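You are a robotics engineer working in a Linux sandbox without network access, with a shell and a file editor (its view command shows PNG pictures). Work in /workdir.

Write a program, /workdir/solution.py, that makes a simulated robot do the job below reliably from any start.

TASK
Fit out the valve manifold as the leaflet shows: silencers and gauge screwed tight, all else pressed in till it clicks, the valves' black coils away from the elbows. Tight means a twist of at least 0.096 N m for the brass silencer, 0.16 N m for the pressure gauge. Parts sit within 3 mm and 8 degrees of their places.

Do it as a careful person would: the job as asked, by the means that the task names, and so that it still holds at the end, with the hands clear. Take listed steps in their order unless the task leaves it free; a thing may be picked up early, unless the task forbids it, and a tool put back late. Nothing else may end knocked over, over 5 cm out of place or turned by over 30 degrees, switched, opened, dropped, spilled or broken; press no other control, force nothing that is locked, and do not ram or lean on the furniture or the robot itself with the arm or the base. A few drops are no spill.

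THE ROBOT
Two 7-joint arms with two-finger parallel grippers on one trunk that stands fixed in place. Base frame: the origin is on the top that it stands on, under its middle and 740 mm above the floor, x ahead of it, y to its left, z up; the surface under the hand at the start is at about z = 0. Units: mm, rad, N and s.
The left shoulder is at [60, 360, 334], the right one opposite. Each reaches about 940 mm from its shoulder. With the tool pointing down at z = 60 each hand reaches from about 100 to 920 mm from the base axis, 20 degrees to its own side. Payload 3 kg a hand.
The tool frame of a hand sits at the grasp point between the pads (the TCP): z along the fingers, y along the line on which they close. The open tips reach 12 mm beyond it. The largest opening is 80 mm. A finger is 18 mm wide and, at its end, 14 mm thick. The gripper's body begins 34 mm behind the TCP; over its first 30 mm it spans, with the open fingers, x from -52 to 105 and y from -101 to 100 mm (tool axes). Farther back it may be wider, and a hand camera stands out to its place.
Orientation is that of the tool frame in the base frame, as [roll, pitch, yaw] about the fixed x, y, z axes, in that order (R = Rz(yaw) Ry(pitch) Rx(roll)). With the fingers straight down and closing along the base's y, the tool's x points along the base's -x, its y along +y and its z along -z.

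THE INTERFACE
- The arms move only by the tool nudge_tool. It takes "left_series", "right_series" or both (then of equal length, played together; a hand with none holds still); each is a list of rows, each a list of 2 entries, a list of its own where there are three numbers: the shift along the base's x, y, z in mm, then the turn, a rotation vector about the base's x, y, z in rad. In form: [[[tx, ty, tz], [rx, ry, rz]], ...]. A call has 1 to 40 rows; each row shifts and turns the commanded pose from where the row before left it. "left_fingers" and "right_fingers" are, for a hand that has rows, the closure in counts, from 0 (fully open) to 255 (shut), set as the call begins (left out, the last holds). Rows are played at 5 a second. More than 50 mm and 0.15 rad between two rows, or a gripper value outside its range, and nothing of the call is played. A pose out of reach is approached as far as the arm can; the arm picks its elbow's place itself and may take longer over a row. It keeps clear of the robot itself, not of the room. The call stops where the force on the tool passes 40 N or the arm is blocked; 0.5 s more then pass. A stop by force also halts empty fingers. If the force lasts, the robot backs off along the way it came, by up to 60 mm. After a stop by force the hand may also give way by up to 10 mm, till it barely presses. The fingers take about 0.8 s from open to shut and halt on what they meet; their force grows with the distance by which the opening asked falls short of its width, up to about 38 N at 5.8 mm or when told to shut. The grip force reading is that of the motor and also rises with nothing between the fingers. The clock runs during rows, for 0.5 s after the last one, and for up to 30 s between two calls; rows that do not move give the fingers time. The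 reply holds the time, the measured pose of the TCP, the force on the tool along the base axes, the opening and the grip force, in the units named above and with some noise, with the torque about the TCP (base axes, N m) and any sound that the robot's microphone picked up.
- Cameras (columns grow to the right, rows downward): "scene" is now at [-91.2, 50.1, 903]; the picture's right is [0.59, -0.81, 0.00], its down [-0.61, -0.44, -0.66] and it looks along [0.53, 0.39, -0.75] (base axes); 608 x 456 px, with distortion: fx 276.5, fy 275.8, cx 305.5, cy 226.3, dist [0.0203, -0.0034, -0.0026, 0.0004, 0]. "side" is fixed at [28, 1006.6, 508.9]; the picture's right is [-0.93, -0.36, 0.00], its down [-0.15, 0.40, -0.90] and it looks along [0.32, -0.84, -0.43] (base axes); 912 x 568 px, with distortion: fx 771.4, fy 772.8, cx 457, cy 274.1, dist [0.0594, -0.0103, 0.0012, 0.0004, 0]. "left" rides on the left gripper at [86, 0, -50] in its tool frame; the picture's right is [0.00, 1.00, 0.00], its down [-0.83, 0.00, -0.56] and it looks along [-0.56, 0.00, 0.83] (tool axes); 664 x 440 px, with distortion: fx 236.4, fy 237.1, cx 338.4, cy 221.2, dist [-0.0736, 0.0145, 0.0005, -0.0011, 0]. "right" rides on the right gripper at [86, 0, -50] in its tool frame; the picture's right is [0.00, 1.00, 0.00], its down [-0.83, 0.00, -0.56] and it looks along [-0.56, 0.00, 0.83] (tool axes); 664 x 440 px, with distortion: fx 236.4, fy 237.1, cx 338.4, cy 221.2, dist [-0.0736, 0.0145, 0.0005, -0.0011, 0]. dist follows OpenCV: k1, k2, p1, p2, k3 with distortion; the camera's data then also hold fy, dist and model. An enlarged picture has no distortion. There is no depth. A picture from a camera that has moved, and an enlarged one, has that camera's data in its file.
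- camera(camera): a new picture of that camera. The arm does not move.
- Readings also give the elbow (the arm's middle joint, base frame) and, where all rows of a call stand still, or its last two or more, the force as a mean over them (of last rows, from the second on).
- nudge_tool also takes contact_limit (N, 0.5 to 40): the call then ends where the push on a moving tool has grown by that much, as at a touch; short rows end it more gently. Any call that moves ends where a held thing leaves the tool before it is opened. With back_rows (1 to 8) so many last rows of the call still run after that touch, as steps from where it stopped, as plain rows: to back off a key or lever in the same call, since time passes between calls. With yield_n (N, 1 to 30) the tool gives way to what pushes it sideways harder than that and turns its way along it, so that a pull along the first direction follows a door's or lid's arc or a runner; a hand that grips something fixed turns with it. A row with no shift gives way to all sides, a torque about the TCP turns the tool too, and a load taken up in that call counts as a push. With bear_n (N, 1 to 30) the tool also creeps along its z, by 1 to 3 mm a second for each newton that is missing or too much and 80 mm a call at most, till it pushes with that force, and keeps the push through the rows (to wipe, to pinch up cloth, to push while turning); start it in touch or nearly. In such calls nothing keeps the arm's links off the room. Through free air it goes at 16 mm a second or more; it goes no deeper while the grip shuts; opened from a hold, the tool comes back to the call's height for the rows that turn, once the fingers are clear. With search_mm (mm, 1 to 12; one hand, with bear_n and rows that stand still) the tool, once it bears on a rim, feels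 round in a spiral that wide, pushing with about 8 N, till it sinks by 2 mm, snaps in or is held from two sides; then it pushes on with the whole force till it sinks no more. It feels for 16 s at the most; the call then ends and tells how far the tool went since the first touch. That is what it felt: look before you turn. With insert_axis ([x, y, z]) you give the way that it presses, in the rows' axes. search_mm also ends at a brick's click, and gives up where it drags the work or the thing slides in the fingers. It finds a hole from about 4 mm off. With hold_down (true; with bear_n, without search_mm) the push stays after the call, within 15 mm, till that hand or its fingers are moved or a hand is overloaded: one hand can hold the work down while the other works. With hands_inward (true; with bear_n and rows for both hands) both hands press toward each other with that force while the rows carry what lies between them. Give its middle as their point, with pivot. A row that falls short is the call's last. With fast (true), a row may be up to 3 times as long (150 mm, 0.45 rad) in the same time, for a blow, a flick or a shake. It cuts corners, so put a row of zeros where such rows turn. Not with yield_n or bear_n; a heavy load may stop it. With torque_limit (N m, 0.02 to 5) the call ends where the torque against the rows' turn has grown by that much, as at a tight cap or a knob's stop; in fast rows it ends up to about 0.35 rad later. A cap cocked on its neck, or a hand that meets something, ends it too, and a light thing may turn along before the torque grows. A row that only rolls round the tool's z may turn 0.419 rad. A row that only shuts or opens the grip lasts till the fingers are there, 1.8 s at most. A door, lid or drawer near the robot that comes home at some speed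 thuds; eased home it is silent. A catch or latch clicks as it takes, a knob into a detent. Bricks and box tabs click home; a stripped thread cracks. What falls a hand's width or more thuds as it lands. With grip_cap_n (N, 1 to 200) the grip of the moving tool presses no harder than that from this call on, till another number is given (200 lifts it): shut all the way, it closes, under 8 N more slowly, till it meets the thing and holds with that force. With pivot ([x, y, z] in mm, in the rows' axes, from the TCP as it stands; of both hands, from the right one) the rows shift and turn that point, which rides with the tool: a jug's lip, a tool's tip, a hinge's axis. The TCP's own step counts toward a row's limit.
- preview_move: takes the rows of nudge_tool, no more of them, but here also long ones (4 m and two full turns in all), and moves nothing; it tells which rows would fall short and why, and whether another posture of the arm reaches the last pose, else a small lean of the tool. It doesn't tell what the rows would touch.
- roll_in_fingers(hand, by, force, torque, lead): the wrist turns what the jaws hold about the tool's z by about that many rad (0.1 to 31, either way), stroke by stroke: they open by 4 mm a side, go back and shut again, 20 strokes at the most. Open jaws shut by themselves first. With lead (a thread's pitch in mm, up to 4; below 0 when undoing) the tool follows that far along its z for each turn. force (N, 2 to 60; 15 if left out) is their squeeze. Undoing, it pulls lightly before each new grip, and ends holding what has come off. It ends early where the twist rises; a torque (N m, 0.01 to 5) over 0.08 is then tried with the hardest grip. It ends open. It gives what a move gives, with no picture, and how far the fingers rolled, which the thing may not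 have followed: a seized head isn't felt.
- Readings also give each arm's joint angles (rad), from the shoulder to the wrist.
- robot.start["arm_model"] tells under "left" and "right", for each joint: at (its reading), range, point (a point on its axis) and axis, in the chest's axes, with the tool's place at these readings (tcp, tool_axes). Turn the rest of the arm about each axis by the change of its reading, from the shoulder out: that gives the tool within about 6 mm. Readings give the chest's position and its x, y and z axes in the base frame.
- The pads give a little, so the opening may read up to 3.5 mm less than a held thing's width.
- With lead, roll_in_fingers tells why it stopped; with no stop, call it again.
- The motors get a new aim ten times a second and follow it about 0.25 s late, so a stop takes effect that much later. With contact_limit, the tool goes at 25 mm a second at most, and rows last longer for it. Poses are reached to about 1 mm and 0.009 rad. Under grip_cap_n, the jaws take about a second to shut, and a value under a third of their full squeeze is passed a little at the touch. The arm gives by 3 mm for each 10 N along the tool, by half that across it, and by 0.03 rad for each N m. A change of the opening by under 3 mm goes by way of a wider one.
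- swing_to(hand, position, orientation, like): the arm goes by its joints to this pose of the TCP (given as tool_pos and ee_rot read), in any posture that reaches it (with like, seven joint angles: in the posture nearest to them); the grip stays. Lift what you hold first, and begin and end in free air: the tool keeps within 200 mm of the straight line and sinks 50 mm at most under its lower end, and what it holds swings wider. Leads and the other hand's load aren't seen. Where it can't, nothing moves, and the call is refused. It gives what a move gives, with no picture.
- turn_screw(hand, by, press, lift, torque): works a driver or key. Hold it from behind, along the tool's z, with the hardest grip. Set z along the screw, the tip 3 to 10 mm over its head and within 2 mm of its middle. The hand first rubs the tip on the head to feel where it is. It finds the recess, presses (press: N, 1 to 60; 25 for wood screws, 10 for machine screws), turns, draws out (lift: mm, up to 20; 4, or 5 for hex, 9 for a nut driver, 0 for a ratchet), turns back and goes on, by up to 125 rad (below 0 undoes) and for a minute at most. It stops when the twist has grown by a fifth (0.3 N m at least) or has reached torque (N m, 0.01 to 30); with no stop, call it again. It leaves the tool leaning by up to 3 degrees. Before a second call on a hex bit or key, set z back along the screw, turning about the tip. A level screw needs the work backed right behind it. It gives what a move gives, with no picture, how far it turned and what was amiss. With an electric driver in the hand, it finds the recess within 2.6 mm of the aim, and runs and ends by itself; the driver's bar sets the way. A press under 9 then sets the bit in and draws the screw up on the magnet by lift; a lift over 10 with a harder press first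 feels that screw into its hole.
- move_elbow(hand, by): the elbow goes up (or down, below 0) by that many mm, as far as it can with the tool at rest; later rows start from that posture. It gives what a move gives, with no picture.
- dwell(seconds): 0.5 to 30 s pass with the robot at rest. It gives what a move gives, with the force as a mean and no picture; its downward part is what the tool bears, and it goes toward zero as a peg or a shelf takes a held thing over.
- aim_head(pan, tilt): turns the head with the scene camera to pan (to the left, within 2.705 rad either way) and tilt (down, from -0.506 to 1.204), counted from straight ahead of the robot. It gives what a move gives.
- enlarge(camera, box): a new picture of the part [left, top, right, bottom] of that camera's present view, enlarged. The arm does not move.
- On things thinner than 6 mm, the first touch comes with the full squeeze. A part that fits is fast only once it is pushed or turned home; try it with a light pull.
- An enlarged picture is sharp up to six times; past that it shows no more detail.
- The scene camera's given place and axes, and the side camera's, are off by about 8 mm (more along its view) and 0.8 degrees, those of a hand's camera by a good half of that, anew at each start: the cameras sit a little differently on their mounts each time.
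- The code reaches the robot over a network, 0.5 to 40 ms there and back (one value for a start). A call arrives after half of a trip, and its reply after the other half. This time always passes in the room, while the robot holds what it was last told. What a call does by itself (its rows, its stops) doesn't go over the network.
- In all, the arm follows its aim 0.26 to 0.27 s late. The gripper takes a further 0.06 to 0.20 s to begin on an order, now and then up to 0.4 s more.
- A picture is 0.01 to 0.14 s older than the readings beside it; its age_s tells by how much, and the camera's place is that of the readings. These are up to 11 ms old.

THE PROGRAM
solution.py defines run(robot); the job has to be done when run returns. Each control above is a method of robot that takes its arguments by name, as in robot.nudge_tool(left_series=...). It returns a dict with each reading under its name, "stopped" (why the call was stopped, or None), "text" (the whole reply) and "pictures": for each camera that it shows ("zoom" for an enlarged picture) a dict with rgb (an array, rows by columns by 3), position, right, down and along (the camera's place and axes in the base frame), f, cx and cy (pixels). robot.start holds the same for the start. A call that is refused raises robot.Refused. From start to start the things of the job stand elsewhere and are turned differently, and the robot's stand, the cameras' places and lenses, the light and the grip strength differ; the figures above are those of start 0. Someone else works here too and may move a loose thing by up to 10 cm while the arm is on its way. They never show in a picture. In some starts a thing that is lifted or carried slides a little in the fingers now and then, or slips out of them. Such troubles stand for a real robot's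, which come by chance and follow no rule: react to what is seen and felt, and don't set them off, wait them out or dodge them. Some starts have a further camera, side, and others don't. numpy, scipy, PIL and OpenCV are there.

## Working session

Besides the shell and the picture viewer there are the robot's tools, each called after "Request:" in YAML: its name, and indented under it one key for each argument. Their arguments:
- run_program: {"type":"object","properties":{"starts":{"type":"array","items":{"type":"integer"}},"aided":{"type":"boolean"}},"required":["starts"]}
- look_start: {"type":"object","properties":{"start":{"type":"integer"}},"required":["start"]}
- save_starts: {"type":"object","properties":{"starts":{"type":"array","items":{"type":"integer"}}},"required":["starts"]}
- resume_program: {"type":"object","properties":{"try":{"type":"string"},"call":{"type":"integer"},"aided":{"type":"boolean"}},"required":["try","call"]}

Start 0 reads:
time: 0.0
left_tool_pos: [435.0, 518.0, 353.0]
left_ee_rot: [3.142, 0.0, 3.141]
left_contact_force: [0.0, 0.2, 0.1]
left_wrist_torque: [0.0, -0.01, 0.02]
left_opening: 79.9
left_gripper_force: 0.1
left_joint angles: [-0.384, -0.449, -0.014, 2.473, -0.007, 1.115, -0.393]
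left_elbow: [-0.3, 341.0, 654.1]
right_tool_pos: [484.3, 28.1, 335.5]
right_ee_rot: [-3.142, 0.0, 3.142]
right_contact_force: [-0.3, 0.1, 0.5]
right_wrist_torque: [-0.03, -0.01, -0.02]
right_opening: 80.1
right_gripper_force: 0.0
right_joint angles: [0.663, 0.079, 0.079, 1.962, -0.007, 1.101, 0.745]
right_elbow: [140.8, -287.6, 644.5]
chest position: [0.1, -0.0, 333.9]
chest axes: [[1.0, 0.0, 0.0], [0.0, 1.0, 0.0], [0.0, 0.0, 1.0]]
head pan, tilt: [0.628, 0.85]
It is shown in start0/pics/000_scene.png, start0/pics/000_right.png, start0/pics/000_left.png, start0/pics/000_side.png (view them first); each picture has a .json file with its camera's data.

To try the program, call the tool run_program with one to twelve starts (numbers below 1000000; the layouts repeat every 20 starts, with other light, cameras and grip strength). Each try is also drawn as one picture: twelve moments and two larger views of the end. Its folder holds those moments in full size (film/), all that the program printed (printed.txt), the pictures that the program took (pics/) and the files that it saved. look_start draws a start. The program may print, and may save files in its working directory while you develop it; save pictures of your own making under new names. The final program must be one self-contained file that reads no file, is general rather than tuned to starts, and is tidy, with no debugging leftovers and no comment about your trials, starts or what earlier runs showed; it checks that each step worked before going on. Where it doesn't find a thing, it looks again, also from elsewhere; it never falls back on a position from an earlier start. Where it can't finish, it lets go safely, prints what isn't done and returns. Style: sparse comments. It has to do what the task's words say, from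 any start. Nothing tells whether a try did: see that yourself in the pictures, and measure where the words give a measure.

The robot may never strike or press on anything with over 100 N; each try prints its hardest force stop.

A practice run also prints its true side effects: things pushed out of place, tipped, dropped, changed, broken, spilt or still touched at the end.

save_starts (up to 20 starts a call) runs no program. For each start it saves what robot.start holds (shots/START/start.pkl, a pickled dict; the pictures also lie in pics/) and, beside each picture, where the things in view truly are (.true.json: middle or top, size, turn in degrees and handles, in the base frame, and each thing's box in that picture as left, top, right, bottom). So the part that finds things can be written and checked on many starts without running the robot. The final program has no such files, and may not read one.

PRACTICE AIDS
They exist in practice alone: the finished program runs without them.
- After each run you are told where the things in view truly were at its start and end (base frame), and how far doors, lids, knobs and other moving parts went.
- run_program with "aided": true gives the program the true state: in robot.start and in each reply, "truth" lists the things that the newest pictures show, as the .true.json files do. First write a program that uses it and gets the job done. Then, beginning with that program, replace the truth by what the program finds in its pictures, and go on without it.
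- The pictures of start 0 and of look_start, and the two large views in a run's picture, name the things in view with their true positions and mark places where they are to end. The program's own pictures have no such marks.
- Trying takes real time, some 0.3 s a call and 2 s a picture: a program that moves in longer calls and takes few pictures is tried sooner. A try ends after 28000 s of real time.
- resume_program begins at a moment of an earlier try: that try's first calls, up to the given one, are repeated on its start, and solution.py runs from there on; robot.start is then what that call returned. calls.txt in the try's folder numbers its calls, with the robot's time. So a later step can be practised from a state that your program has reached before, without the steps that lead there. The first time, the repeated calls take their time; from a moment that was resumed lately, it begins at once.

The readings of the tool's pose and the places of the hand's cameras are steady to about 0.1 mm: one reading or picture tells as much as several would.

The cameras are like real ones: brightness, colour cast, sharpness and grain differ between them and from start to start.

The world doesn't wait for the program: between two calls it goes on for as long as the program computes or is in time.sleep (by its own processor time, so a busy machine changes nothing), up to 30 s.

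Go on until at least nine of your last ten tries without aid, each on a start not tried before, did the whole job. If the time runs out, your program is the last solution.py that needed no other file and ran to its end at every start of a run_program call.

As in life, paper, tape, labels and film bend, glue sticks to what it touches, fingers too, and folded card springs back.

```bash
cd /workdir; ls -laR . | head -50; cat start0/pics/*.json; nproc; free -g; python3 -c "import cv2, scipy, numpy; print(cv2.__version__, scipy.__version__, numpy.__version__)"; pip list 2>/dev/null
```

```text
.:
total 16
drwxr-xr-x  4 agent agent 4096 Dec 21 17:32 .
drwxr-xr-x 22 root  root  4096 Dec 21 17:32 ..
drwxr-xr-x  2 agent agent 4096 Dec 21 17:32 pics
drwxr-xr-x  3 agent agent 4096 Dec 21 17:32 start0

./pics:
total 8
drwxr-xr-x 2 agent agent 4096 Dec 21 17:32 .
drwxr-xr-x 4 agent agent 4096 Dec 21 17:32 ..

./start0:
total 12
drwxr-xr-x 3 agent agent 4096 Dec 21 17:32 .
drwxr-xr-x 4 agent agent 4096 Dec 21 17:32 ..
drwxr-xr-x 2 agent agent 4096 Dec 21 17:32 pics

./start0/pics:
total 1820
drwxr-xr-x 2 agent agent   4096 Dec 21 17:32 .
drwxr-xr-x 3 agent agent   4096 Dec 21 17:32 ..
-rw-r--r-- 1 agent agent    272 Jan  1  1970 000_left.json
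-rw-r--r-- 1 agent agent 356315 Jan  1  1970 000_left.png
-rw-r--r-- 1 agent agent    271 Jan  1  1970 000_right.json
-rw-r--r-- 1 agent agent 389020 Jan  1  1970 000_right.png
-rw-r--r-- 1 agent agent    273 Jan  1  1970 000_scene.json
-rw-r--r-- 1 agent agent 395575 Jan  1  1970 000_scene.png
-rw-r--r-- 1 agent agent    270 Jan  1  1970 000_side.json
-rw-r--r-- 1 agent agent 695578 Jan  1  1970 000_side.png
{"position": [348.5, 517.7, 403.4], "right": [-0.0003, 1.0, 0.0007], "down": [0.8271, -0.0002, 0.5622], "along": [0.5622, 0.0008, -0.8271], "f": 236.4, "cx": 338.4, "cy": 221.2, "fy": 237.1, "dist": [-0.0736, 0.0145, 0.0005, -0.0011, 0], "model": "radial", "age_s": 0.034}{"position": [398.0, 27.8, 386.2], "right": [-0.0001, 1.0, 0.0007], "down": [0.8269, -0.0004, 0.5624], "along": [0.5624, 0.0007, -0.8269], "f": 236.4, "cx": 338.4, "cy": 221.2, "fy": 237.1, "dist": [-0.0736, 0.0145, 0.0005, -0.0011, 0], "model": "radial", "age_s": 0.044}{"position": [-91.2, 50.1, 903.0], "right": [0.5882, -0.8087, 0.0], "down": [-0.6079, -0.4421, -0.6595], "along": [0.5333, 0.3879, -0.7517], "f": 276.5, "cx": 305.5, "cy": 226.3, "fy": 275.8, "dist": [0.0203, -0.0034, -0.0026, 0.0004, 0], "model": "radial", "age_s": 0.045}{"position": [28.0, 1006.6, 508.9], "right": [-0.9333, -0.359, 0.0], "down": [-0.1539, 0.4, -0.9035], "along": [0.3243, -0.8433, -0.4286], "f": 771.4, "cx": 457.0, "cy": 274.1, "fy": 772.8, "dist": [0.0594, -0.0103, 0.0012, 0.0004, 0], "model": "radial", "age_s": 0.044}2
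               total        used        free      shared  buff/cache   available
Mem:               3           0           3           0           0           3
Swap:              0           0           0
4.12.0 1.16.1 2.3.5
```

View /workdir/start0/pics/000_scene.png

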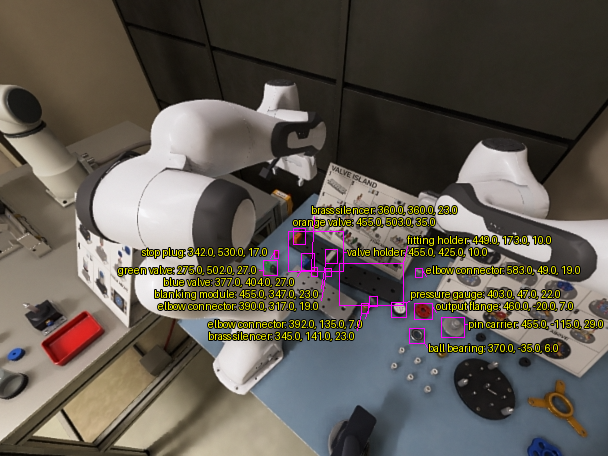

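View /workdir/start0/pics/000_right.png

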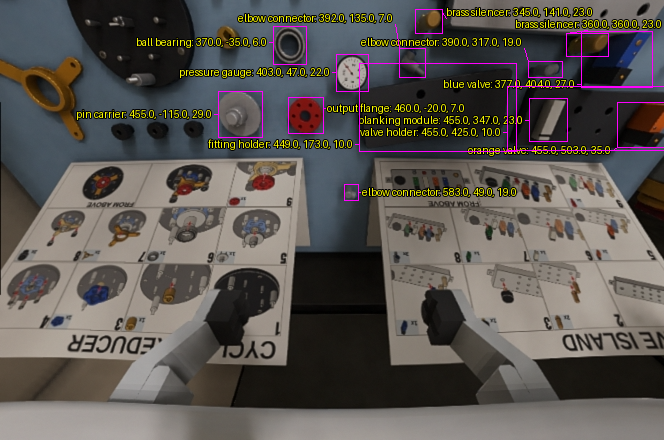

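View /workdir/start0/pics/000_left.png

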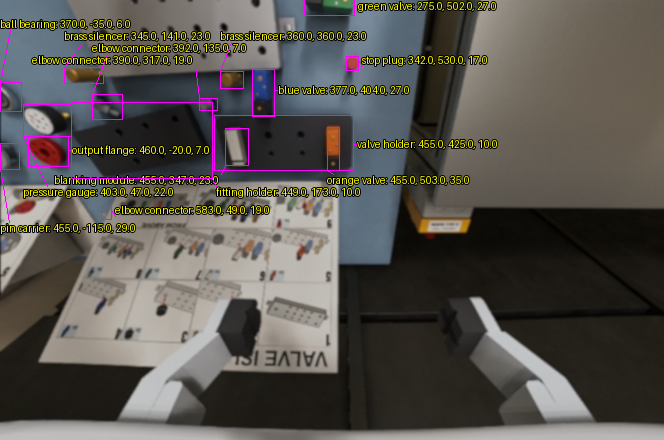

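View /workdir/start0/pics/000_side.png

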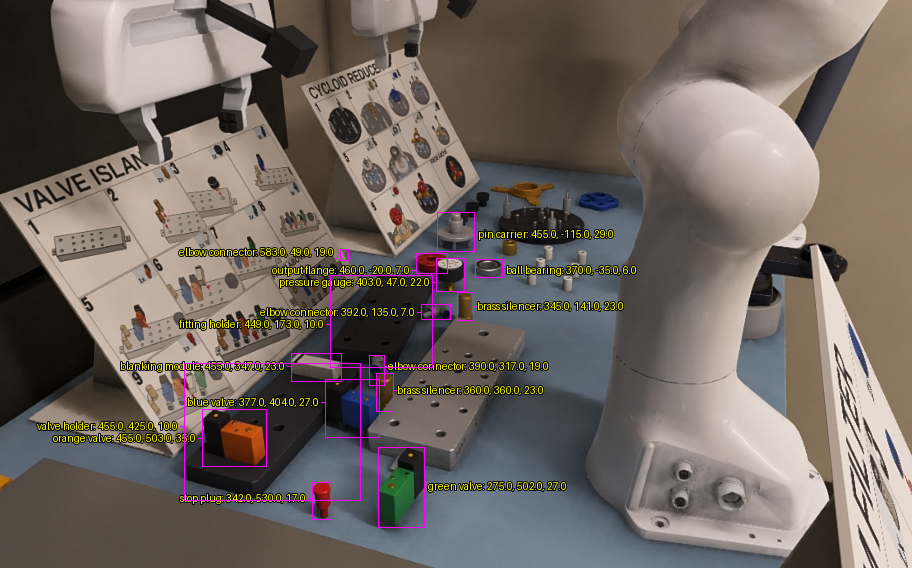

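Request:
save_starts:
  starts: [0,1,2,3,4,5,6,7,8,9,10,11,12,13,14,15,16,17,18,19]

```text
shots/0: start.pkl, pics/000_scene.true.json, pics/000_right.true.json, pics/000_left.true.json, pics/000_side.true.json
shots/1: start.pkl, pics/000_scene.true.json, pics/000_right.true.json, pics/000_left.true.json, pics/000_side.true.json
shots/2: start.pkl, pics/000_scene.true.json, pics/000_right.true.json, pics/000_left.true.json, pics/000_side.true.json
shots/3: start.pkl, pics/000_scene.true.json, pics/000_right.true.json, pics/000_left.true.json, pics/000_side.true.json
shots/4: start.pkl, pics/000_scene.true.json, pics/000_right.true.json, pics/000_left.true.json, pics/000_side.true.json
shots/5: start.pkl, pics/000_scene.true.json, pics/000_right.true.json, pics/000_left.true.json, pics/000_side.true.json
shots/6: start.pkl, pics/000_scene.true.json, pics/000_right.true.json, pics/000_left.true.json, pics/000_side.true.json
shots/7: start.pkl, pics/000_scene.true.json, pics/000_right.true.json, pics/000_left.true.json, pics/000_side.true.json
shots/8: start.pkl, pics/000_scene.true.json, pics/000_right.true.json, pics/000_left.true.json, pics/000_side.true.json
shots/9: start.pkl, pics/000_scene.true.json, pics/000_right.true.json, pics/000_left.true.json, pics/000_side.true.json
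shots/10: start.pkl, pics/000_scene.true.json, pics/000_right.true.json, pics/000_left.true.json, pics/000_side.true.json
shots/11: start.pkl, pics/000_scene.true.json, pics/000_right.true.json, pics/000_left.true.json, pics/000_side.true.json
shots/12: start.pkl, pics/000_scene.true.json, pics/000_right.true.json, pics/000_left.true.json, pics/000_side.true.json
shots/13: start.pkl, pics/000_scene.true.json, pics/000_right.true.json, pics/000_left.true.json, pics/000_side.true.json
shots/14: start.pkl, pics/000_scene.true.json, pics/000_right.true.json, pics/000_left.true.json, pics/000_side.true.json
shots/15: start.pkl, pics/000_scene.true.json, pics/000_right.true.json, pics/000_left.true.json, pics/000_side.true.json
shots/16: start.pkl, pics/000_scene.true.json, pics/000_right.true.json, pics/000_left.true.json, pics/000_side.true.json
shots/17: start.pkl, pics/000_scene.true.json, pics/000_right.true.json, pics/000_left.true.json, pics/000_side.true.json
shots/18: start.pkl, pics/000_scene.true.json, pics/000_right.true.json, pics/000_left.true.json, pics/000_side.true.json
shots/19: start.pkl, pics/000_scene.true.json, pics/000_right.true.json, pics/000_left.true.json, pics/000_side.true.json
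```

```bash
cd /workdir; ls -R shots/0; for c in scene left right side; do echo; echo $c; cat shots/0/pics/000_$c.true.json; done; python3 -c "
import pickle
d=pickle.load(open('shots/0/start.pkl','rb'))
for k,v in d.items():
    if k=='pictures':
        for c,p in v.items(): print(c,{a:(b if a!='rgb' else b.shape) for a,b in p.items()})
    else: print(k,repr(v))
"
```

```text
shots/0:
pics
start.pkl

shots/0/pics:
000_left.json
000_left.png
000_left.true.json
000_right.json
000_right.png
000_right.true.json
000_scene.json
000_scene.png
000_scene.true.json
000_side.json
000_side.png
000_side.true.json

scene
{"time_s": 0.0, "things": [{"name": "blue valve", "centre": [377.0, 404.0, 27.0], "size": [18.0, 56.0, 54.0], "yaw": -97.0, "tilt": 0, "foot_top_z": [0.0, 54.0], "box": [301, 253, 314, 270]}, {"name": "orange valve", "centre": [455.0, 503.0, 35.0], "size": [18.0, 56.0, 54.0], "yaw": -90.0, "tilt": 0, "foot_top_z": [8.0, 62.0], "box": [293, 228, 305, 244]}, {"name": "green valve", "centre": [275.0, 502.0, 27.0], "size": [18.0, 56.0, 54.0], "yaw": 175.0, "tilt": 0, "foot_top_z": [0.0, 54.0], "box": [263, 260, 277, 275]}, {"name": "blanking module", "centre": [455.0, 347.0, 23.0], "size": [18.0, 56.0, 30.0], "yaw": -90.0, "tilt": 0, "foot_top_z": [8.0, 38.0], "box": [325, 249, 337, 263]}, {"name": "elbow connector", "centre": [390.0, 317.0, 19.0], "size": [14.0, 20.0, 38.0], "yaw": -170.0, "tilt": 0, "foot_top_z": [0.0, 38.0], "box": [325, 268, 331, 276]}, {"name": "elbow connector", "centre": [583.0, 49.0, 19.0], "size": [14.0, 20.0, 38.0], "yaw": 160.0, "tilt": 0, "foot_top_z": [0.0, 38.0], "box": [415, 268, 422, 277]}, {"name": "elbow connector", "centre": [392.0, 135.0, 7.0], "size": [14.0, 20.0, 38.0], "yaw": -29.0, "tilt": 90, "foot_top_z": [-1.0, 15.0], "box":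 [369, 296, 377, 306]}, {"name": "stop plug", "centre": [342.0, 530.0, 17.0], "size": [16.0, 16.0, 34.0], "yaw": -6.0, "tilt": 0, "foot_top_z": [0.0, 34.0], "box": [274, 250, 278, 258]}, {"name": "brass silencer", "centre": [360.0, 360.0, 23.0], "size": [21.0, 18.0, 46.0], "yaw": -62.0, "tilt": 0, "foot_top_z": [0.0, 46.0], "box": [311, 267, 317, 276]}, {"name": "brass silencer", "centre": [345.0, 141.0, 23.0], "size": [21.0, 18.0, 46.0], "yaw": 146.0, "tilt": 0, "foot_top_z": [0.0, 46.0], "box": [361, 303, 368, 313]}, {"name": "pressure gauge", "centre": [403.0, 47.0, 22.0], "size": [42.0, 42.0, 43.0], "yaw": -3.0, "tilt": 0, "foot_top_z": [0.0, 43.0], "box": [391, 302, 406, 317]}, {"name": "output flange", "centre": [460.0, -20.0, 7.0], "size": [50.0, 50.0, 14.0], "yaw": -90.0, "tilt": 0, "foot_top_z": [0.0, 14.0], "box": [414, 303, 432, 319]}, {"name": "pin carrier", "centre": [455.0, -115.0, 29.0], "size": [61.0, 61.0, 57.0], "yaw": -75.0, "tilt": 0, "foot_top_z": [0.0, 57.0], "box": [441, 317, 464, 337]}, {"name": "ball bearing", "centre": [370.0, -35.0, 6.0], "size": [42.0, 42.0, 12.0], "yaw": -90.0, "tilt": 0, "foot_top_z": [0.0, 12.0], "box": [409, 328, 424, 343]}, {"name": "valve holder", "centre": [455.0, 425.0, 10.0], "size": [216.0, 84.0, 20.0], "yaw": -90.0, "tilt": 0, "foot_top_z": [0.0, 20.0], "box": [288, 231, 343, 271]}, {"name": "fitting holder", "centre": [449.0, 173.0, 10.0], "size": [216.0, 84.0, 20.0], "yaw": -81.0, "tilt": 0, "foot_top_z": [0.0, 20.0], "box": [339, 263, 403, 305]}]}
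left
{"time_s": 0.0, "things": [{"name": "blue valve", "centre": [377.0, 404.0, 27.0], "size": [18.0, 56.0, 54.0], "yaw": -97.0, "tilt": 0, "foot_top_z": [0.0, 54.0], "box": [252, 69, 274, 116]}, {"name": "orange valve", "centre": [455.0, 503.0, 35.0], "size": [18.0, 56.0, 54.0], "yaw": -90.0, "tilt": 0, "foot_top_z": [8.0, 62.0], "box": [327, 127, 339, 170]}, {"name": "green valve", "centre": [275.0, 502.0, 27.0], "size": [18.0, 56.0, 54.0], "yaw": 175.0, "tilt": 0, "foot_top_z": [0.0, 54.0], "box": [304, -10, 354, 15]}, {"name": "blanking module", "centre": [455.0, 347.0, 23.0], "size": [18.0, 56.0, 30.0], "yaw": -90.0, "tilt": 0, "foot_top_z": [8.0, 38.0], "box": [225, 128, 248, 165]}, {"name": "elbow connector", "centre": [390.0, 317.0, 19.0], "size": [14.0, 20.0, 38.0], "yaw": -170.0, "tilt": 0, "foot_top_z": [0.0, 38.0], "box": [199, 98, 217, 110]}, {"name": "elbow connector", "centre": [583.0, 49.0, 19.0], "size": [14.0, 20.0, 38.0], "yaw": 160.0, "tilt": 0, "foot_top_z": [0.0, 38.0], "box": [101, 207, 111, 219]}, {"name": "elbow connector", "centre": [392.0, 135.0, 7.0], "size": [14.0, 20.0, 38.0], "yaw": -29.0, "tilt": 90, "foot_top_z": [-1.0, 15.0], "box": [92, 94, 122, 119]}, {"name": "stop plug", "centre": [342.0, 530.0, 17.0], "size": [16.0, 16.0, 34.0], "yaw": -6.0, "tilt": 0, "foot_top_z": [0.0, 34.0], "box": [346, 56, 358, 70]}, {"name": "brass silencer", "centre": [360.0, 360.0, 23.0], "size": [21.0, 18.0, 46.0], "yaw": -62.0, "tilt": 0, "foot_top_z": [0.0, 46.0], "box": [220, 71, 243, 88]}, {"name": "brass silencer", "centre": [345.0, 141.0, 23.0], "size": [21.0, 18.0, 46.0], "yaw": 146.0, "tilt": 0, "foot_top_z": [0.0, 46.0], "box": [64, 67, 103, 83]}, {"name": "pressure gauge", "centre": [403.0, 47.0, 22.0], "size": [42.0, 42.0, 43.0], "yaw": -3.0, "tilt":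 0, "foot_top_z": [0.0, 43.0], "box": [23, 104, 71, 136]}, {"name": "output flange", "centre": [460.0, -20.0, 7.0], "size": [50.0, 50.0, 14.0], "yaw": -90.0, "tilt": 0, "foot_top_z": [0.0, 14.0], "box": [28, 136, 68, 166]}, {"name": "pin carrier", "centre": [455.0, -115.0, 29.0], "size": [61.0, 61.0, 57.0], "yaw": -75.0, "tilt": 0, "foot_top_z": [0.0, 57.0], "box": [0, 143, 19, 169]}, {"name": "ball bearing", "centre": [370.0, -35.0, 6.0], "size": [42.0, 42.0, 12.0], "yaw": -90.0, "tilt": 0, "foot_top_z": [0.0, 12.0], "box": [0, 82, 21, 111]}, {"name": "valve holder", "centre": [455.0, 425.0, 10.0], "size": [216.0, 84.0, 20.0], "yaw": -90.0, "tilt": 0, "foot_top_z": [0.0, 20.0], "box": [214, 115, 353, 170]}, {"name": "fitting holder", "centre": [449.0, 173.0, 10.0], "size": [216.0, 84.0, 20.0], "yaw": -81.0, "tilt": 0, "foot_top_z": [0.0, 20.0], "box": [71, 102, 212, 178]}]}
right
{"time_s": 0.0, "things": [{"name": "blue valve", "centre": [377.0, 404.0, 27.0], "size": [18.0, 56.0, 54.0], "yaw": -97.0, "tilt": 0, "foot_top_z": [0.0, 54.0], "box": [581, 31, 652, 87]}, {"name": "orange valve", "centre": [455.0, 503.0, 35.0], "size": [18.0, 56.0, 54.0], "yaw": -90.0, "tilt": 0, "foot_top_z": [8.0, 62.0], "box": [617, 102, 673, 147]}, {"name": "green valve", "centre": [275.0, 502.0, 27.0], "size": [18.0, 56.0, 54.0], "yaw": 175.0, "tilt": 0, "foot_top_z": [0.0, 54.0]}, {"name": "blanking module", "centre": [455.0, 347.0, 23.0], "size": [18.0, 56.0, 30.0], "yaw": -90.0, "tilt": 0, "foot_top_z": [8.0, 38.0], "box": [529, 98, 567, 141]}, {"name": "elbow connector", "centre": [390.0, 317.0, 19.0], "size": [14.0, 20.0, 38.0], "yaw": -170.0, "tilt": 0, "foot_top_z": [0.0, 38.0], "box": [528, 61, 562, 77]}, {"name": "elbow connector", "centre": [583.0, 49.0, 19.0], "size": [14.0, 20.0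, 38.0], "yaw": 160.0, "tilt": 0, "foot_top_z": [0.0, 38.0], "box": [344, 184, 358, 200]}, {"name": "elbow connector", "centre": [392.0, 135.0, 7.0], "size": [14.0, 20.0, 38.0], "yaw": -29.0, "tilt": 90, "foot_top_z": [-1.0, 15.0], "box": [399, 48, 425, 77]}, {"name": "stop plug", "centre": [342.0, 530.0, 17.0], "size": [16.0, 16.0, 34.0], "yaw": -6.0, "tilt": 0, "foot_top_z": [0.0, 34.0]}, {"name": "brass silencer", "centre": [360.0, 360.0, 23.0], "size": [21.0, 18.0, 46.0], "yaw": -62.0, "tilt": 0, "foot_top_z": [0.0, 46.0], "box": [566, 33, 608, 56]}, {"name": "brass silencer", "centre": [345.0, 141.0, 23.0], "size": [21.0, 18.0, 46.0], "yaw": 146.0, "tilt": 0, "foot_top_z": [0.0, 46.0], "box": [415, 9, 442, 33]}, {"name": "pressure gauge", "centre": [403.0, 47.0, 22.0], "size": [42.0, 42.0, 43.0], "yaw": -3.0, "tilt": 0, "foot_top_z": [0.0, 43.0], "box": [336, 54, 368, 91]}, {"name": "output flange", "centre": [460.0, -20.0, 7.0], "size": [50.0, 50.0, 14.0], "yaw": -90.0, "tilt": 0, "foot_top_z": [0.0, 14.0], "box": [288, 97, 323, 133]}, {"name": "pin carrier", "centre": [455.0, -115.0, 29.0], "size": [61.0, 61.0, 57.0], "yaw": -75.0, "tilt": 0, "foot_top_z": [0.0, 57.0], "box": [218, 91, 262, 137]}, {"name": "ball bearing", "centre": [370.0, -35.0, 6.0], "size": [42.0, 42.0, 12.0], "yaw": -90.0, "tilt": 0, "foot_top_z": [0.0, 12.0], "box": [273, 26, 306, 64]}, {"name": "valve holder", "centre": [455.0, 425.0, 10.0], "size": [216.0, 84.0, 20.0], "yaw": -90.0, "tilt": 0, "foot_top_z": [0.0, 20.0], "box": [507, 86, 671, 150]}, {"name": "fitting holder", "centre": [449.0, 173.0, 10.0], "size": [216.0, 84.0, 20.0], "yaw": -81.0, "tilt": 0, "foot_top_z": [0.0, 20.0], "box": [359, 63, 516, 151]}]}
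side
{"time_s": 0.0, "things": [{"name": "blue valve", "centre": [377.0, 404.0, 27.0], "size": [18.0, 56.0, 54.0], "yaw": -97.0, "tilt": 0, "foot_top_z": [0.0, 54.0], "box": [325, 379, 379, 437]}, {"name": "orange valve", "centre": [455.0, 503.0, 35.0], "size": [18.0, 56.0, 54.0], "yaw": -90.0, "tilt": 0, "foot_top_z": [8.0, 62.0], "box": [202, 409, 266, 466]}, {"name": "green valve", "centre": [275.0, 502.0, 27.0], "size": [18.0, 56.0, 54.0], "yaw": 175.0, "tilt": 0, "foot_top_z": [0.0, 54.0], "box": [378, 447, 424, 527]}, {"name": "blanking module", "centre": [455.0, 347.0, 23.0], "size": [18.0, 56.0, 30.0], "yaw": -90.0, "tilt": 0, "foot_top_z": [8.0, 38.0], "box": [291, 353, 341, 381]}, {"name": "elbow connector", "centre": [390.0, 317.0, 19.0], "size": [14.0, 20.0, 38.0], "yaw": -170.0, "tilt": 0, "foot_top_z": [0.0, 38.0], "box": [369, 355, 384, 385]}, {"name": "elbow connector", "centre": [583.0, 49.0, 19.0], "size": [14.0, 20.0, 38.0], "yaw": 160.0, "tilt": 0, "foot_top_z": [0.0, 38.0], "box": [340, 249, 348, 260]}, {"name": "elbow connector", "centre": [392.0, 135.0, 7.0], "size": [14.0, 20.0, 38.0], "yaw": -29.0, "tilt": 90, "foot_top_z": [-1.0, 15.0], "box": [421, 304, 450, 319]}, {"name": "stop plug", "centre": [342.0, 530.0, 17.0], "size": [16.0, 16.0, 34.0], "yaw": -6.0, "tilt": 0, "foot_top_z": [0.0, 34.0], "box": [312, 482, 331, 519]}, {"name": "brass silencer", "centre": [360.0, 360.0, 23.0], "size": [21.0, 18.0, 46.0], "yaw": -62.0, "tilt": 0, "foot_top_z": [0.0, 46.0], "box": [376, 373, 393, 411]}, {"name": "brass silencer", "centre": [345.0, 141.0, 23.0], "size": [21.0, 18.0, 46.0], "yaw": 146.0, "tilt": 0, "foot_top_z": [0.0, 46.0], "box": [457, 292, 473, 320]}, {"name": "pressure gauge", "centre": [403.0, 47.0, 22.0], "size": [42.0, 42.0, 43.0], "yaw":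 -3.0, "tilt": 0, "foot_top_z": [0.0, 43.0], "box": [436, 258, 464, 291]}, {"name": "output flange", "centre": [460.0, -20.0, 7.0], "size": [50.0, 50.0, 14.0], "yaw": -90.0, "tilt": 0, "foot_top_z": [0.0, 14.0], "box": [416, 253, 447, 273]}, {"name": "pin carrier", "centre": [455.0, -115.0, 29.0], "size": [61.0, 61.0, 57.0], "yaw": -75.0, "tilt": 0, "foot_top_z": [0.0, 57.0], "box": [437, 212, 474, 251]}, {"name": "ball bearing", "centre": [370.0, -35.0, 6.0], "size": [42.0, 42.0, 12.0], "yaw": -90.0, "tilt": 0, "foot_top_z": [0.0, 12.0], "box": [475, 259, 502, 277]}, {"name": "valve holder", "centre": [455.0, 425.0, 10.0], "size": [216.0, 84.0, 20.0], "yaw": -90.0, "tilt": 0, "foot_top_z": [0.0, 20.0], "box": [184, 363, 360, 500]}, {"name": "fitting holder", "centre": [449.0, 173.0, 10.0], "size": [216.0, 84.0, 20.0], "yaw": -81.0, "tilt": 0, "foot_top_z": [0.0, 20.0], "box": [330, 275, 432, 367]}]}stopped None
text 'time: 0.0\nleft_tool_pos: [435.0, 518.0, 353.0]\nleft_ee_rot: [3.142, 0.0, 3.141]\nleft_contact_force: [0.0, 0.2, 0.1]\nleft_wrist_torque: [0.0, -0.01, 0.02]\nleft_opening: 79.9\nleft_gripper_force: 0.1\nleft_joint angles: [-0.384, -0.449, -0.014, 2.473, -0.007, 1.115, -0.393]\nleft_elbow: [-0.3, 341.0, 654.1]\nright_tool_pos: [484.3, 28.1, 335.5]\nright_ee_rot: [-3.142, 0.0, 3.142]\nright_contact_force: [-0.3, 0.1, 0.5]\nright_wrist_torque: [-0.03, -0.01, -0.02]\nright_opening: 80.1\nright_gripper_force: 0.0\nright_joint angles: [0.663, 0.079, 0.079, 1.962, -0.007, 1.101, 0.745]\nright_elbow: [140.8, -287.6, 644.5]\nchest position: [0.1, -0.0, 333.9]\nchest axes: [[1.0, 0.0, 0.0], [0.0, 1.0, 0.0], [0.0, 0.0, 1.0]]\nhead pan, tilt: [0.628, 0.85]'
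time 0.0
left_tool_pos [435.0, 518.0, 353.0]
left_ee_rot [3.142, 0.0, 3.141]
left_contact_force [0.0, 0.2, 0.1]
left_wrist_torque [0.0, -0.01, 0.02]
left_opening 79.9
left_gripper_force 0.1
left_joint angles [-0.384, -0.449, -0.014, 2.473, -0.007, 1.115, -0.393]
left_elbow [-0.3, 341.0, 654.1]
right_tool_pos [484.3, 28.1, 335.5]
right_ee_rot [-3.142, 0.0, 3.142]
right_contact_force [-0.3, 0.1, 0.5]
right_wrist_torque [-0.03, -0.01, -0.02]
right_opening 80.1
right_gripper_force 0.0
right_joint angles [0.663, 0.079, 0.079, 1.962, -0.007, 1.101, 0.745]
right_elbow [140.8, -287.6, 644.5]
chest position [0.1, -0.0, 333.9]
chest axes [[1.0, 0.0, 0.0], [0.0, 1.0, 0.0], [0.0, 0.0, 1.0]]
head pan, tilt [0.628, 0.85]
scene {'position': array([-91.2,  50.1, 903. ]), 'right': array([ 0.5882, -0.8087,  0.    ]), 'down': array([-0.6079, -0.4421, -0.6595]), 'along': array([ 0.5333,  0.3879, -0.7517]), 'f': 276.5, 'cx': 305.5, 'cy': 226.3, 'fy': 275.8, 'dist': array([ 0.0203, -0.0034, -0.0026,  0.0004,  0.    ]), 'model': 'radial', 'age_s': 0.045, 'rgb': (456, 608, 3)}
right {'position': array([398. ,  27.8, 386.2]), 'right': array([-1.e-04,  1.e+00,  7.e-04]), 'down': array([ 8.269e-01, -4.000e-04,  5.624e-01]), 'along': array([ 5.624e-01,  7.000e-04, -8.269e-01]), 'f': 236.4, 'cx': 338.4, 'cy': 221.2, 'fy': 237.1, 'dist': array([-0.0736,  0.0145,  0.0005, -0.0011,  0.    ]), 'model': 'radial', 'age_s': 0.044, 'rgb': (440, 664, 3)}
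left {'position': array([348.5, 517.7, 403.4]), 'right': array([-3.e-04,  1.e+00,  7.e-04]), 'down': array([ 8.271e-01, -2.000e-04,  5.622e-01]), 'along': array([ 5.622e-01,  8.000e-04, -8.271e-01]), 'f': 236.4, 'cx': 338.4, 'cy': 221.2, 'fy': 237.1, 'dist': array([-0.0736,  0.0145,  0.0005, -0.0011,  0.    ]), 'model': 'radial', 'age_s': 0.034, 'rgb': (440, 664, 3)}
side {'position': array([  28. , 1006.6,  508.9]), 'right': array([-0.9333, -0.359 ,  0.    ]), 'down': array([-0.1539,  0.4   , -0.9035]), 'along': array([ 0.3243, -0.8433, -0.4286]), 'f': 771.4, 'cx': 457.0, 'cy': 274.1, 'fy': 772.8, 'dist': array([ 0.0594, -0.0103,  0.0012,  0.0004,  0.    ]), 'model': 'radial', 'age_s': 0.044, 'rgb': (568, 912, 3)}
arm_model {'left': {'at': [-0.38415, -0.44768, -0.01326, 2.47331, -0.00628, 1.11614, -0.39322], 'range': [[-2.86234, 2.86234], [-1.72788, 1.72788], [-2.86234, 2.86234], [0.10472, 3.03687], [-2.86234, 2.86234], [-0.57596, 3.12414], [-3.64774, 2.07694]], 'point': [[60.0, 360.0, 0.0], [60.0, 360.0, 0.0], [-66.8, 308.7, 284.9], [1.7, 337.6, 320.6], [353.6, 484.2, 226.0], [353.6, 484.2, 226.0], [434.9, 517.9, 119.0]], 'axis': [[0.0, 0.0, -1.0], [-0.3748, 0.9271, 0.0], [0.4013, 0.1623, -0.9014], [-0.3859, 0.9225, -0.0057], [-0.8297, -0.3443, 0.4393], [-0.3833, 0.9236, 0.0], [0.0001, 0.0001, 1.0]], 'slides': [False, False, False, False, False, False, False], 'tcp': [434.9, 517.9, 19.0], 'tool_axes': [[-1.0, -0.0001, 0.0001], [-0.0001, 1.0, -0.0001], [-0.0001, -0.0001, -1.0]]}, 'right': {'at': [0.6641, 0.07924, 0.07871, 1.96105, -0.00698, 1.10148, 0.7456], 'range': [[-2.86234, 2.86234], [-1.72788, 1.72788], [-2.86234, 2.86234], [0.10472, 3.03687], [-2.86234, 2.86234], [-0.57596, 3.12414], [-3.64774, 2.07694]], 'point': [[60.0, -360.0, 0.0], [60.0, -360.0, 0.0], [79.7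, -344.6, 315.0], [140.3, -288.9, 308.5], [419.7, -31.7, 208.5], [419.7, -31.7, 208.5], [484.3, 28.0, 101.5]], 'axis': [[0.0, 0.0, 1.0], [-0.6163, 0.7875, 0.0], [0.0623, 0.0488, 0.9969], [-0.6761, 0.7368, 0.0062], [0.6553, 0.6051, -0.4522], [-0.6785, 0.7346, 0.0], [0.0, 0.0, -1.0]], 'slides': [False, False, False, False, False, False, False], 'tcp': [484.3, 28.0, 1.5], 'tool_axes': [[-1.0, -0.0001, 0.0], [-0.0001, 1.0, 0.0], [0.0, 0.0, -1.0]]}}
```

```bash
cd /workdir; cat > dump.py <<'E'
import json,glob,pickle
for s in range(20):
    d=pickle.load(open(f'shots/{s}/start.pkl','rb'))
    seen={}
    for f in glob.glob(f'shots/{s}/pics/*.true.json'):
        for t in json.load(open(f))['things']:
            seen[(t['name'],tuple(t['centre']))]=t
    print('==',s,d['left_tool_pos'],d['right_tool_pos'],d['head pan, tilt'],list(d['pictures']))
    print('; '.join(f"{k[0]} {[int(x) for x in k[1]]} y{t['yaw']:.0f}"+(f" T{t['tilt']}" if t['tilt'] else '') for k,t in sorted(seen.items())))
E
python3 dump.py
```

```text
== 0 [435.0, 518.0, 353.0] [484.3, 28.1, 335.5] [0.628, 0.85] ['scene', 'right', 'left', 'side']
ball bearing [370, -35, 6] y-90; blanking module [455, 347, 23] y-90; blue valve [377, 404, 27] y-97; brass silencer [345, 141, 23] y146; brass silencer [360, 360, 23] y-62; elbow connector [390, 317, 19] y-170; elbow connector [392, 135, 7] y-29 T90; elbow connector [583, 49, 19] y160; fitting holder [449, 173, 10] y-81; green valve [275, 502, 27] y175; orange valve [455, 503, 35] y-90; output flange [460, -20, 7] y-90; pin carrier [455, -115, 29] y-75; pressure gauge [403, 47, 22] y-3; stop plug [342, 530, 17] y-6; valve holder [455, 425, 10] y-90
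== 1 [413.6, 525.1, 263.5] [550.6, 100.7, 318.3] [0.204, 1.028] ['scene', 'right', 'left', 'side']Traceback (most recent call last):
  File "/workdir/dump.py", line 9, in <module>
    print('; '.join(f"{k[0]} {[int(x) for x in k[1]]} y{t['yaw']:.0f}"+(f" T{t['tilt']}" if t['tilt'] else '') for k,t in sorted(seen.items())))
          ~~~~~~~~~^^^^^^^^^^^^^^^^^^^^^^^^^^^^^^^^^^^^^^^^^^^^^^^^^^^^^^^^^^^^^^^^^^^^^^^^^^^^^^^^^^^^^^^^^^^^^^^^^^^^^^^^^^^^^^^^^^^^^^^^^^^^
  File "/workdir/dump.py", line 9, in <genexpr>
    print('; '.join(f"{k[0]} {[int(x) for x in k[1]]} y{t['yaw']:.0f}"+(f" T{t['tilt']}" if t['tilt'] else '') for k,t in sorted(seen.items())))
                                                        ~^^^^^^^
KeyError: 'yaw'
```

View /workdir/shots/0/pics/000_side.png

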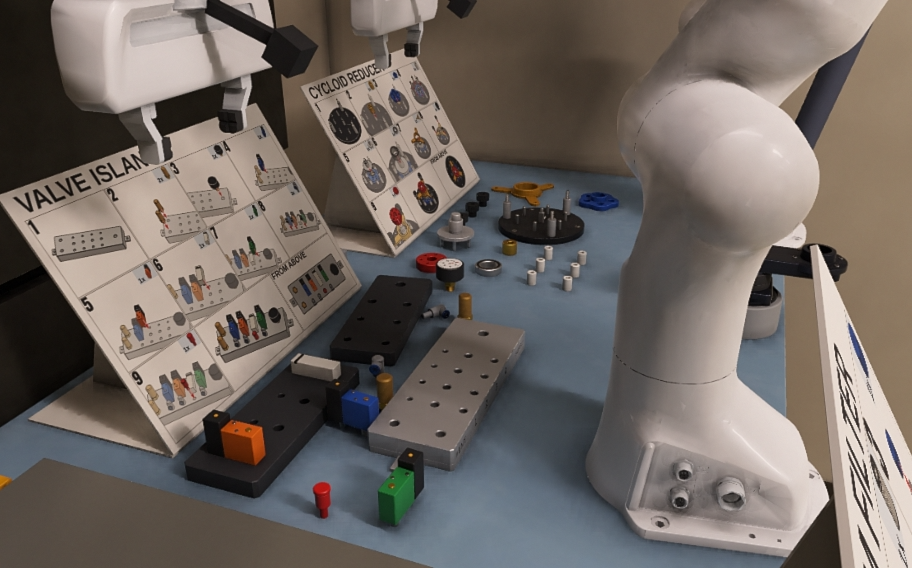

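```bash
cd /workdir; cat > dump.py <<'E'
import json,glob,pickle
for s in range(20):
    d=pickle.load(open(f'shots/{s}/start.pkl','rb'))
    seen={}
    for f in glob.glob(f'shots/{s}/pics/*.true.json'):
        for t in json.load(open(f))['things']:
            seen[(t['name'],tuple(t.get('centre',[0,0,0])))]=t
    print('==',s,d['left_tool_pos'],d['right_tool_pos'],d['head pan, tilt'])
    sh={'blanking module':'blank','brass silencer':'sil','elbow connector':'elb','pressure gauge':'gauge','stop plug':'plug','fitting holder':'FH','valve holder':'VH','blue valve':'blue','green valve':'green','orange valve':'orange'}
    print('; '.join(f"{sh.get(k[0],k[0])} {','.join(str(int(x)) for x in k[1])} y{t.get('yaw',999):.0f}"+(f" T{t['tilt']}" if t.get('tilt') else '') for k,t in sorted(seen.items()) if k[0] not in('ball bearing','output flange','pin carrier')))
    for k,t in seen.items():
        if 'yaw' not in t and s==1: print(t)
E
python3 dump.py
```

```text
== 0 [435.0, 518.0, 353.0] [484.3, 28.1, 335.5] [0.628, 0.85]
blank 455,347,23 y-90; blue 377,404,27 y-97; sil 345,141,23 y146; sil 360,360,23 y-62; elb 390,317,19 y-170; elb 392,135,7 y-29 T90; elb 583,49,19 y160; FH 449,173,10 y-81; green 275,502,27 y175; orange 455,503,35 y-90; gauge 403,47,22 y-3; plug 342,530,17 y-6; VH 455,425,10 y-90
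== 1 [413.6, 525.1, 263.5] [550.6, 100.7, 318.3] [0.204, 1.028]
blank 328,218,15 y-75; blue 257,374,27 y-43; sil 338,100,23 y23; sil 473,-118,23 y-9; elb 316,324,19 y1; elb 331,161,19 y71; elb 459,-50,7 y32 T69; FH 405,25,10 y-90; green 386,424,27 y64; leaflet 574,150,133 y-90; orange 540,420,27 y130; gauge 350,-69,22 y-105; plug 341,20,17 y20; third main switch 571,542,8 y999; VH 405,275,10 y-90
{'name': 'third main switch', 'centre': [571.0, 542.0, 8.0], 'handles': [[576.0, 542.0, 8.0]], 'moves': 'turns', 'axis': [-1.0, 0.0, 0.0], 'pivot': [564.0, 542.0, 8.0], 'now': 90.0, 'shut_open': [0.0, 90.0], 'box': [344, 253, 354, 258]}
== 2 [496.3, 452.8, 264.5] [598.9, -2.2, 330.2] [0.265, 1.093]
blank 328,169,15 y-105 T180; blue 373,436,27 y48; sil 346,-50,9 y122 T90; sil 409,-122,23 y-94; elb 291,-123,19 y56; elb 337,257,7 y43 T90; elb 498,-115,19 y-13; FH 410,34,10 y-90; green 405,301,35 y-90; leaflet 572,190,133 y-92; orange 308,374,27 y-4; gauge 313,4,21 y-59 T90; plug 317,105,7 y-83 T86; third main switch 571,542,8 y999; VH 405,275,10 y-90
== 3 [536.5, 307.9, 250.7] [573.4, -213.6, 288.1] [0.527, 0.983]
blank 383,197,15 y-168; blue 459,246,35 y-90; sil 381,69,23 y58; sil 488,-139,23 y172; elb 254,-77,19 y-104; elb 357,-82,19 y50; elb 551,-106,19 y-160; green 455,435,27 y-74; leaflet 624,-390,133 y-90; leaflet 624,150,133 y-90; orange 376,332,9 y24 T90; gauge 422,-113,22 y35; plug 341,-29,17 y86; VH 459,272,10 y-90
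== 4 [512.0, 434.7, 304.2] [631.7, -49.6, 329.2] [0.576, 1.004]
blank 430,434,15 y48; blue 316,195,27 y-15; sil 332,129,23 y12; sil 371,150,9 y53 T90; elb 196,-39,19 y71; elb 296,-14,19 y-11; elb 326,33,19 y32; FH 405,25,10 y-90; green 279,321,27 y-118; leaflet 568,163,133 y-91; orange 268,392,27 y-134; gauge 459,-133,22 y-3; plug 332,-50,17 y114; third main switch 571,542,8 y999; VH 405,275,10 y-90
== 5 [454.5, 406.6, 316.9] [484.4, -25.3, 311.1] [0.272, 1.07]
blank 248,-57,15 y97; blue 399,252,35 y-93; sil 354,-135,23 y-104; sil 430,3,35 y-90; elb 310,226,19 y-63; elb 318,60,7 y-122 T90; elb 324,31,10 y23 T90; FH 405,25,10 y-90; green 456,433,27 y-120; leaflet 574,150,133 y-90; orange 369,385,35 y142; gauge 436,-122,21 y3 T90; plug 316,304,17 y-67; third main switch 570,543,8 y999; VH 400,278,10 y-93
== 6 [359.7, 396.3, 292.5] [623.8, 16.3, 267.6] [0.414, 1.054]
blank 362,335,15 y68; blue 304,468,27 y-25; sil 358,162,23 y-32; sil 416,-93,23 y-30; elb 362,102,19 y-46; elb 364,214,19 y150; elb 477,105,25 y-90; FH 455,75,10 y-90; green 464,338,35 y-94; leaflet 624,200,133 y-90; orange 367,412,27 y31; gauge 364,3,22 y-32; plug 270,44,17 y111; VH 462,312,10 y-94
== 7 [451.1, 497.9, 303.5] [548.8, 110.7, 335.2] [0.485, 1.087]
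blank 464,259,23 y-88; blue 462,311,35 y-88; sil 368,101,23 y119; sil 378,194,23 y-130; elb 225,47,19 y-124; elb 383,33,19 y148; elb 384,322,19 y-159; FH 455,75,10 y-90; green 283,410,27 y142; leaflet 624,200,133 y-90; orange 357,380,27 y-97; gauge 397,-23,22 y-127; plug 378,245,7 y-82 T86; third main switch 621,592,8 y999; VH 461,337,10 y-88
== 8 [441.6, 505.7, 306.5] [625.4, 25.6, 309.5] [0.311, 1.052]
blank 257,58,15 y-82; blue 332,285,9 y-88 T90; sil 331,80,23 y70; sil 345,216,9 y24 T90; elb 334,412,19 y7; elb 432,103,25 y94 T5; elb 488,-6,19 y-176; FH 405,125,10 y-90; green 422,528,27 y57; leaflet 574,250,133 y-90; orange 515,519,27 y-44; gauge 405,43,33 y-90; plug 308,13,17 y82; third main switch 571,642,8 y999; VH 405,375,10 y-90
== 9 [377.6, 496.1, 251.7] [621.8, 44.0, 279.8] [0.264, 1.021]
blank 248,429,15 y-93; blue 455,299,35 y-90; sil 374,113,23 y27; sil 429,-78,23 y91; elb 300,-6,19 y-88; elb 377,302,19 y-106; elb 559,-73,19 y-24; FH 455,75,10 y-90; green 571,467,27 y120; leaflet 609,203,133 y-90; orange 417,481,27 y-63; gauge 371,204,17 y-49 T57; plug 388,375,17 y156; third main switch 621,592,8 y999; VH 455,325,10 y-90
== 10 [543.1, 395.2, 280.2] [566.8, -29.3, 345.3] [0.311, 1.107]
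blank 301,385,15 y49; blue 326,217,27 y23; sil 306,2,23 y60; sil 346,25,23 y174; elb 295,-80,19 y53; elb 329,95,19 y103; elb 518,-75,19 y113; FH 402,19,10 y-89; green 319,313,27 y-124; leaflet 572,174,133 y-89; orange 205,349,27 y127; gauge 404,-63,33 y-89; plug 483,-149,17 y118; third main switch 570,543,8 y999; VH 405,275,10 y-90
== 11 [457.5, 528.6, 262.6] [562.6, 23.9, 298.4] [0.457, 1.016]
blank 455,297,23 y-90; blue 399,538,27 y-54; sil 384,146,23 y-94; sil 391,96,23 y-18; elb 382,229,19 y-6; elb 382,267,19 y94; elb 460,530,19 y69; FH 455,125,10 y-90; green 381,366,27 y9; leaflet 624,250,133 y-90; orange 288,521,27 y-159; gauge 372,3,22 y142; plug 503,-7,17 y69; third main switch 621,642,8 y999; VH 455,375,10 y-90
== 12 [326.3, 473.0, 297.1] [611.2, 5.3, 313.2] [0.517, 1.021]
blank 404,501,23 y-91; blue 330,434,27 y-107; sil 321,175,23 y-85; sil 355,83,23 y93; elb 267,174,19 y13; elb 320,300,19 y-149; elb 461,293,7 y146 T69; green 196,587,27 y-103; leaflet 574,-190,133 y-90; leaflet 574,350,133 y-90; orange 434,632,27 y-158; gauge 412,102,22 y71; plug 440,349,12 y-15 T58; VH 405,475,10 y-90
== 13 [523.1, 309.4, 307.3] [638.1, -150.3, 314.7] [0.288, 1.068]
blank 399,192,23 y-93; blue 402,244,35 y-93; sil 336,-49,23 y-147; sil 380,3,35 y-90; elb 330,85,19 y-177; elb 345,133,7 y113 T90; elb 530,-99,19 y-29; green 324,8,27 y39; leaflet 566,156,133 y-90; leaflet 574,-390,133 y-90; orange 326,381,9 y132 T90; gauge 330,-102,22 y78; plug 328,196,17 y39; third main switch 570,543,8 y999; VH 403,270,10 y-93
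== 14 [515.4, 338.4, 279.5] [532.6, -107.2, 337.2] [0.377, 1.082]
blank 478,427,15 y115; blue 389,137,20 y0 T86; sil 377,44,23 y-58; sil 512,-119,23 y-73; elb 224,-3,19 y-115; elb 328,-40,19 y27; elb 369,72,7 y16 T90; green 258,330,27 y19; leaflet 625,155,133 y-91; orange 292,443,27 y79; gauge 455,-57,33 y-90; plug 378,235,17 y26; third main switch 621,542,8 y999; VH 455,275,10 y-90
== 15 [413.7, 523.9, 353.0] [485.0, -6.9, 346.9] [0.278, 1.056]
blank 307,403,15 y-39; blue 312,480,27 y10; sil 386,-105,23 y104; sil 438,-72,23 y-84; elb 270,4,19 y-28; elb 312,273,19 y-160; elb 325,335,19 y44; FH 405,75,10 y-90; green 330,150,27 y-8; leaflet 569,155,133 y-89; orange 511,459,27 y170; gauge 324,-59,22 y20; plug 222,20,17 y18; third main switch 571,592,8 y999
== 16 [330.0, 420.7, 333.8] [484.7, 21.0, 327.0] [0.354, 1.051]
blank 332,96,15 y-20; blue 262,353,27 y-34; sil 320,-17,23 y29; sil 493,-104,23 y-159; elb 154,139,19 y-98; elb 315,218,19 y67; elb 453,-35,19 y-107; FH 405,25,10 y-90; green 529,421,27 y79; leaflet 574,150,133 y-90; orange 306,418,27 y-106; gauge 352,-75,22 y-108; plug 189,309,17 y-92; VH 405,275,10 y-90
== 17 [530.8, 305.8, 304.5] [465.0, -137.4, 266.9] [0.244, 1.042]
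blank 442,425,15 y-118; blue 309,360,27 y-147; sil 384,-119,23 y-128; sil 389,61,23 y0; elb 281,-100,19 y59; elb 377,144,19 y-140; elb 526,-143,19 y-35; FH 455,25,10 y-90; green 387,220,9 y-36 T90; leaflet 623,157,133 y-91; orange 533,437,27 y72; gauge 455,-113,22 y-47; plug 366,104,17 y147
== 18 [534.2, 428.0, 298.7] [483.6, -38.8, 271.3] [0.169, 1.026]
blank 405,197,23 y-90; blue 272,380,27 y147; sil 314,154,23 y-179; sil 391,-155,23 y19; elb 322,-82,19 y-46; elb 324,171,7 y53 T90; elb 414,-82,19 y169; FH 407,36,10 y-95; green 495,412,27 y27; leaflet 574,150,133 y-90; orange 316,305,27 y174; gauge 347,55,22 y-33; plug 506,-112,17 y38; third main switch 570,543,8 y999
== 19 [435.5, 511.4, 325.0] [646.5, 56.1, 277.0] [0.417, 1.035]
blank 403,292,23 y-95; blue 408,343,35 y-95; sil 314,206,23 y99; sil 469,-34,23 y-176; elb 328,302,19 y171; elb 358,230,19 y148; elb 453,57,19 y-93; FH 405,125,10 y-90; green 265,441,27 y-71; leaflet 574,250,133 y-90; orange 376,531,27 y38; gauge 337,32,22 y2; plug 349,-26,17 y-166; third main switch 571,642,8 y999; VH 410,369,10 y-95
```

```bash
cd /workdir; mkdir -p v; cat > mont.py <<'E'
import sys,cv2,numpy as np
def mont(files,out,cols=2,scale=1.0,crop=None):
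    ims=[]
    for f in files:
        im=cv2.imread(f) if isinstance(f,str) else f
        if crop: im=im[crop[1]:crop[3],crop[0]:crop[2]]
        if scale!=1: im=cv2.resize(im,None,fx=scale,fy=scale,interpolation=cv2.INTER_CUBIC if scale>1 else cv2.INTER_AREA)
        ims.append(im)
    h=max(i.shape[0] for i in ims); w=max(i.shape[1] for i in ims)
    rows=(len(ims)+cols-1)//cols
    M=np.zeros((rows*h,cols*w,3),np.uint8)
    for k,i in enumerate(ims):
        M[k//cols*h:k//cols*h+i.shape[0],k%cols*w:k%cols*w+i.shape[1]]=i
    cv2.imwrite(out,M)
if __name__=='__main__':
    mont(sys.argv[4:],sys.argv[1],int(sys.argv[2]),float(sys.argv[3]))
E
python3 mont.py v/a.png 2 1 shots/{1,2,3,5}/pics/000_side.png; python3 mont.py v/b.png 2 1 shots/{8,9,12,14}/pics/000_side.png
```

```text
(no output)
```

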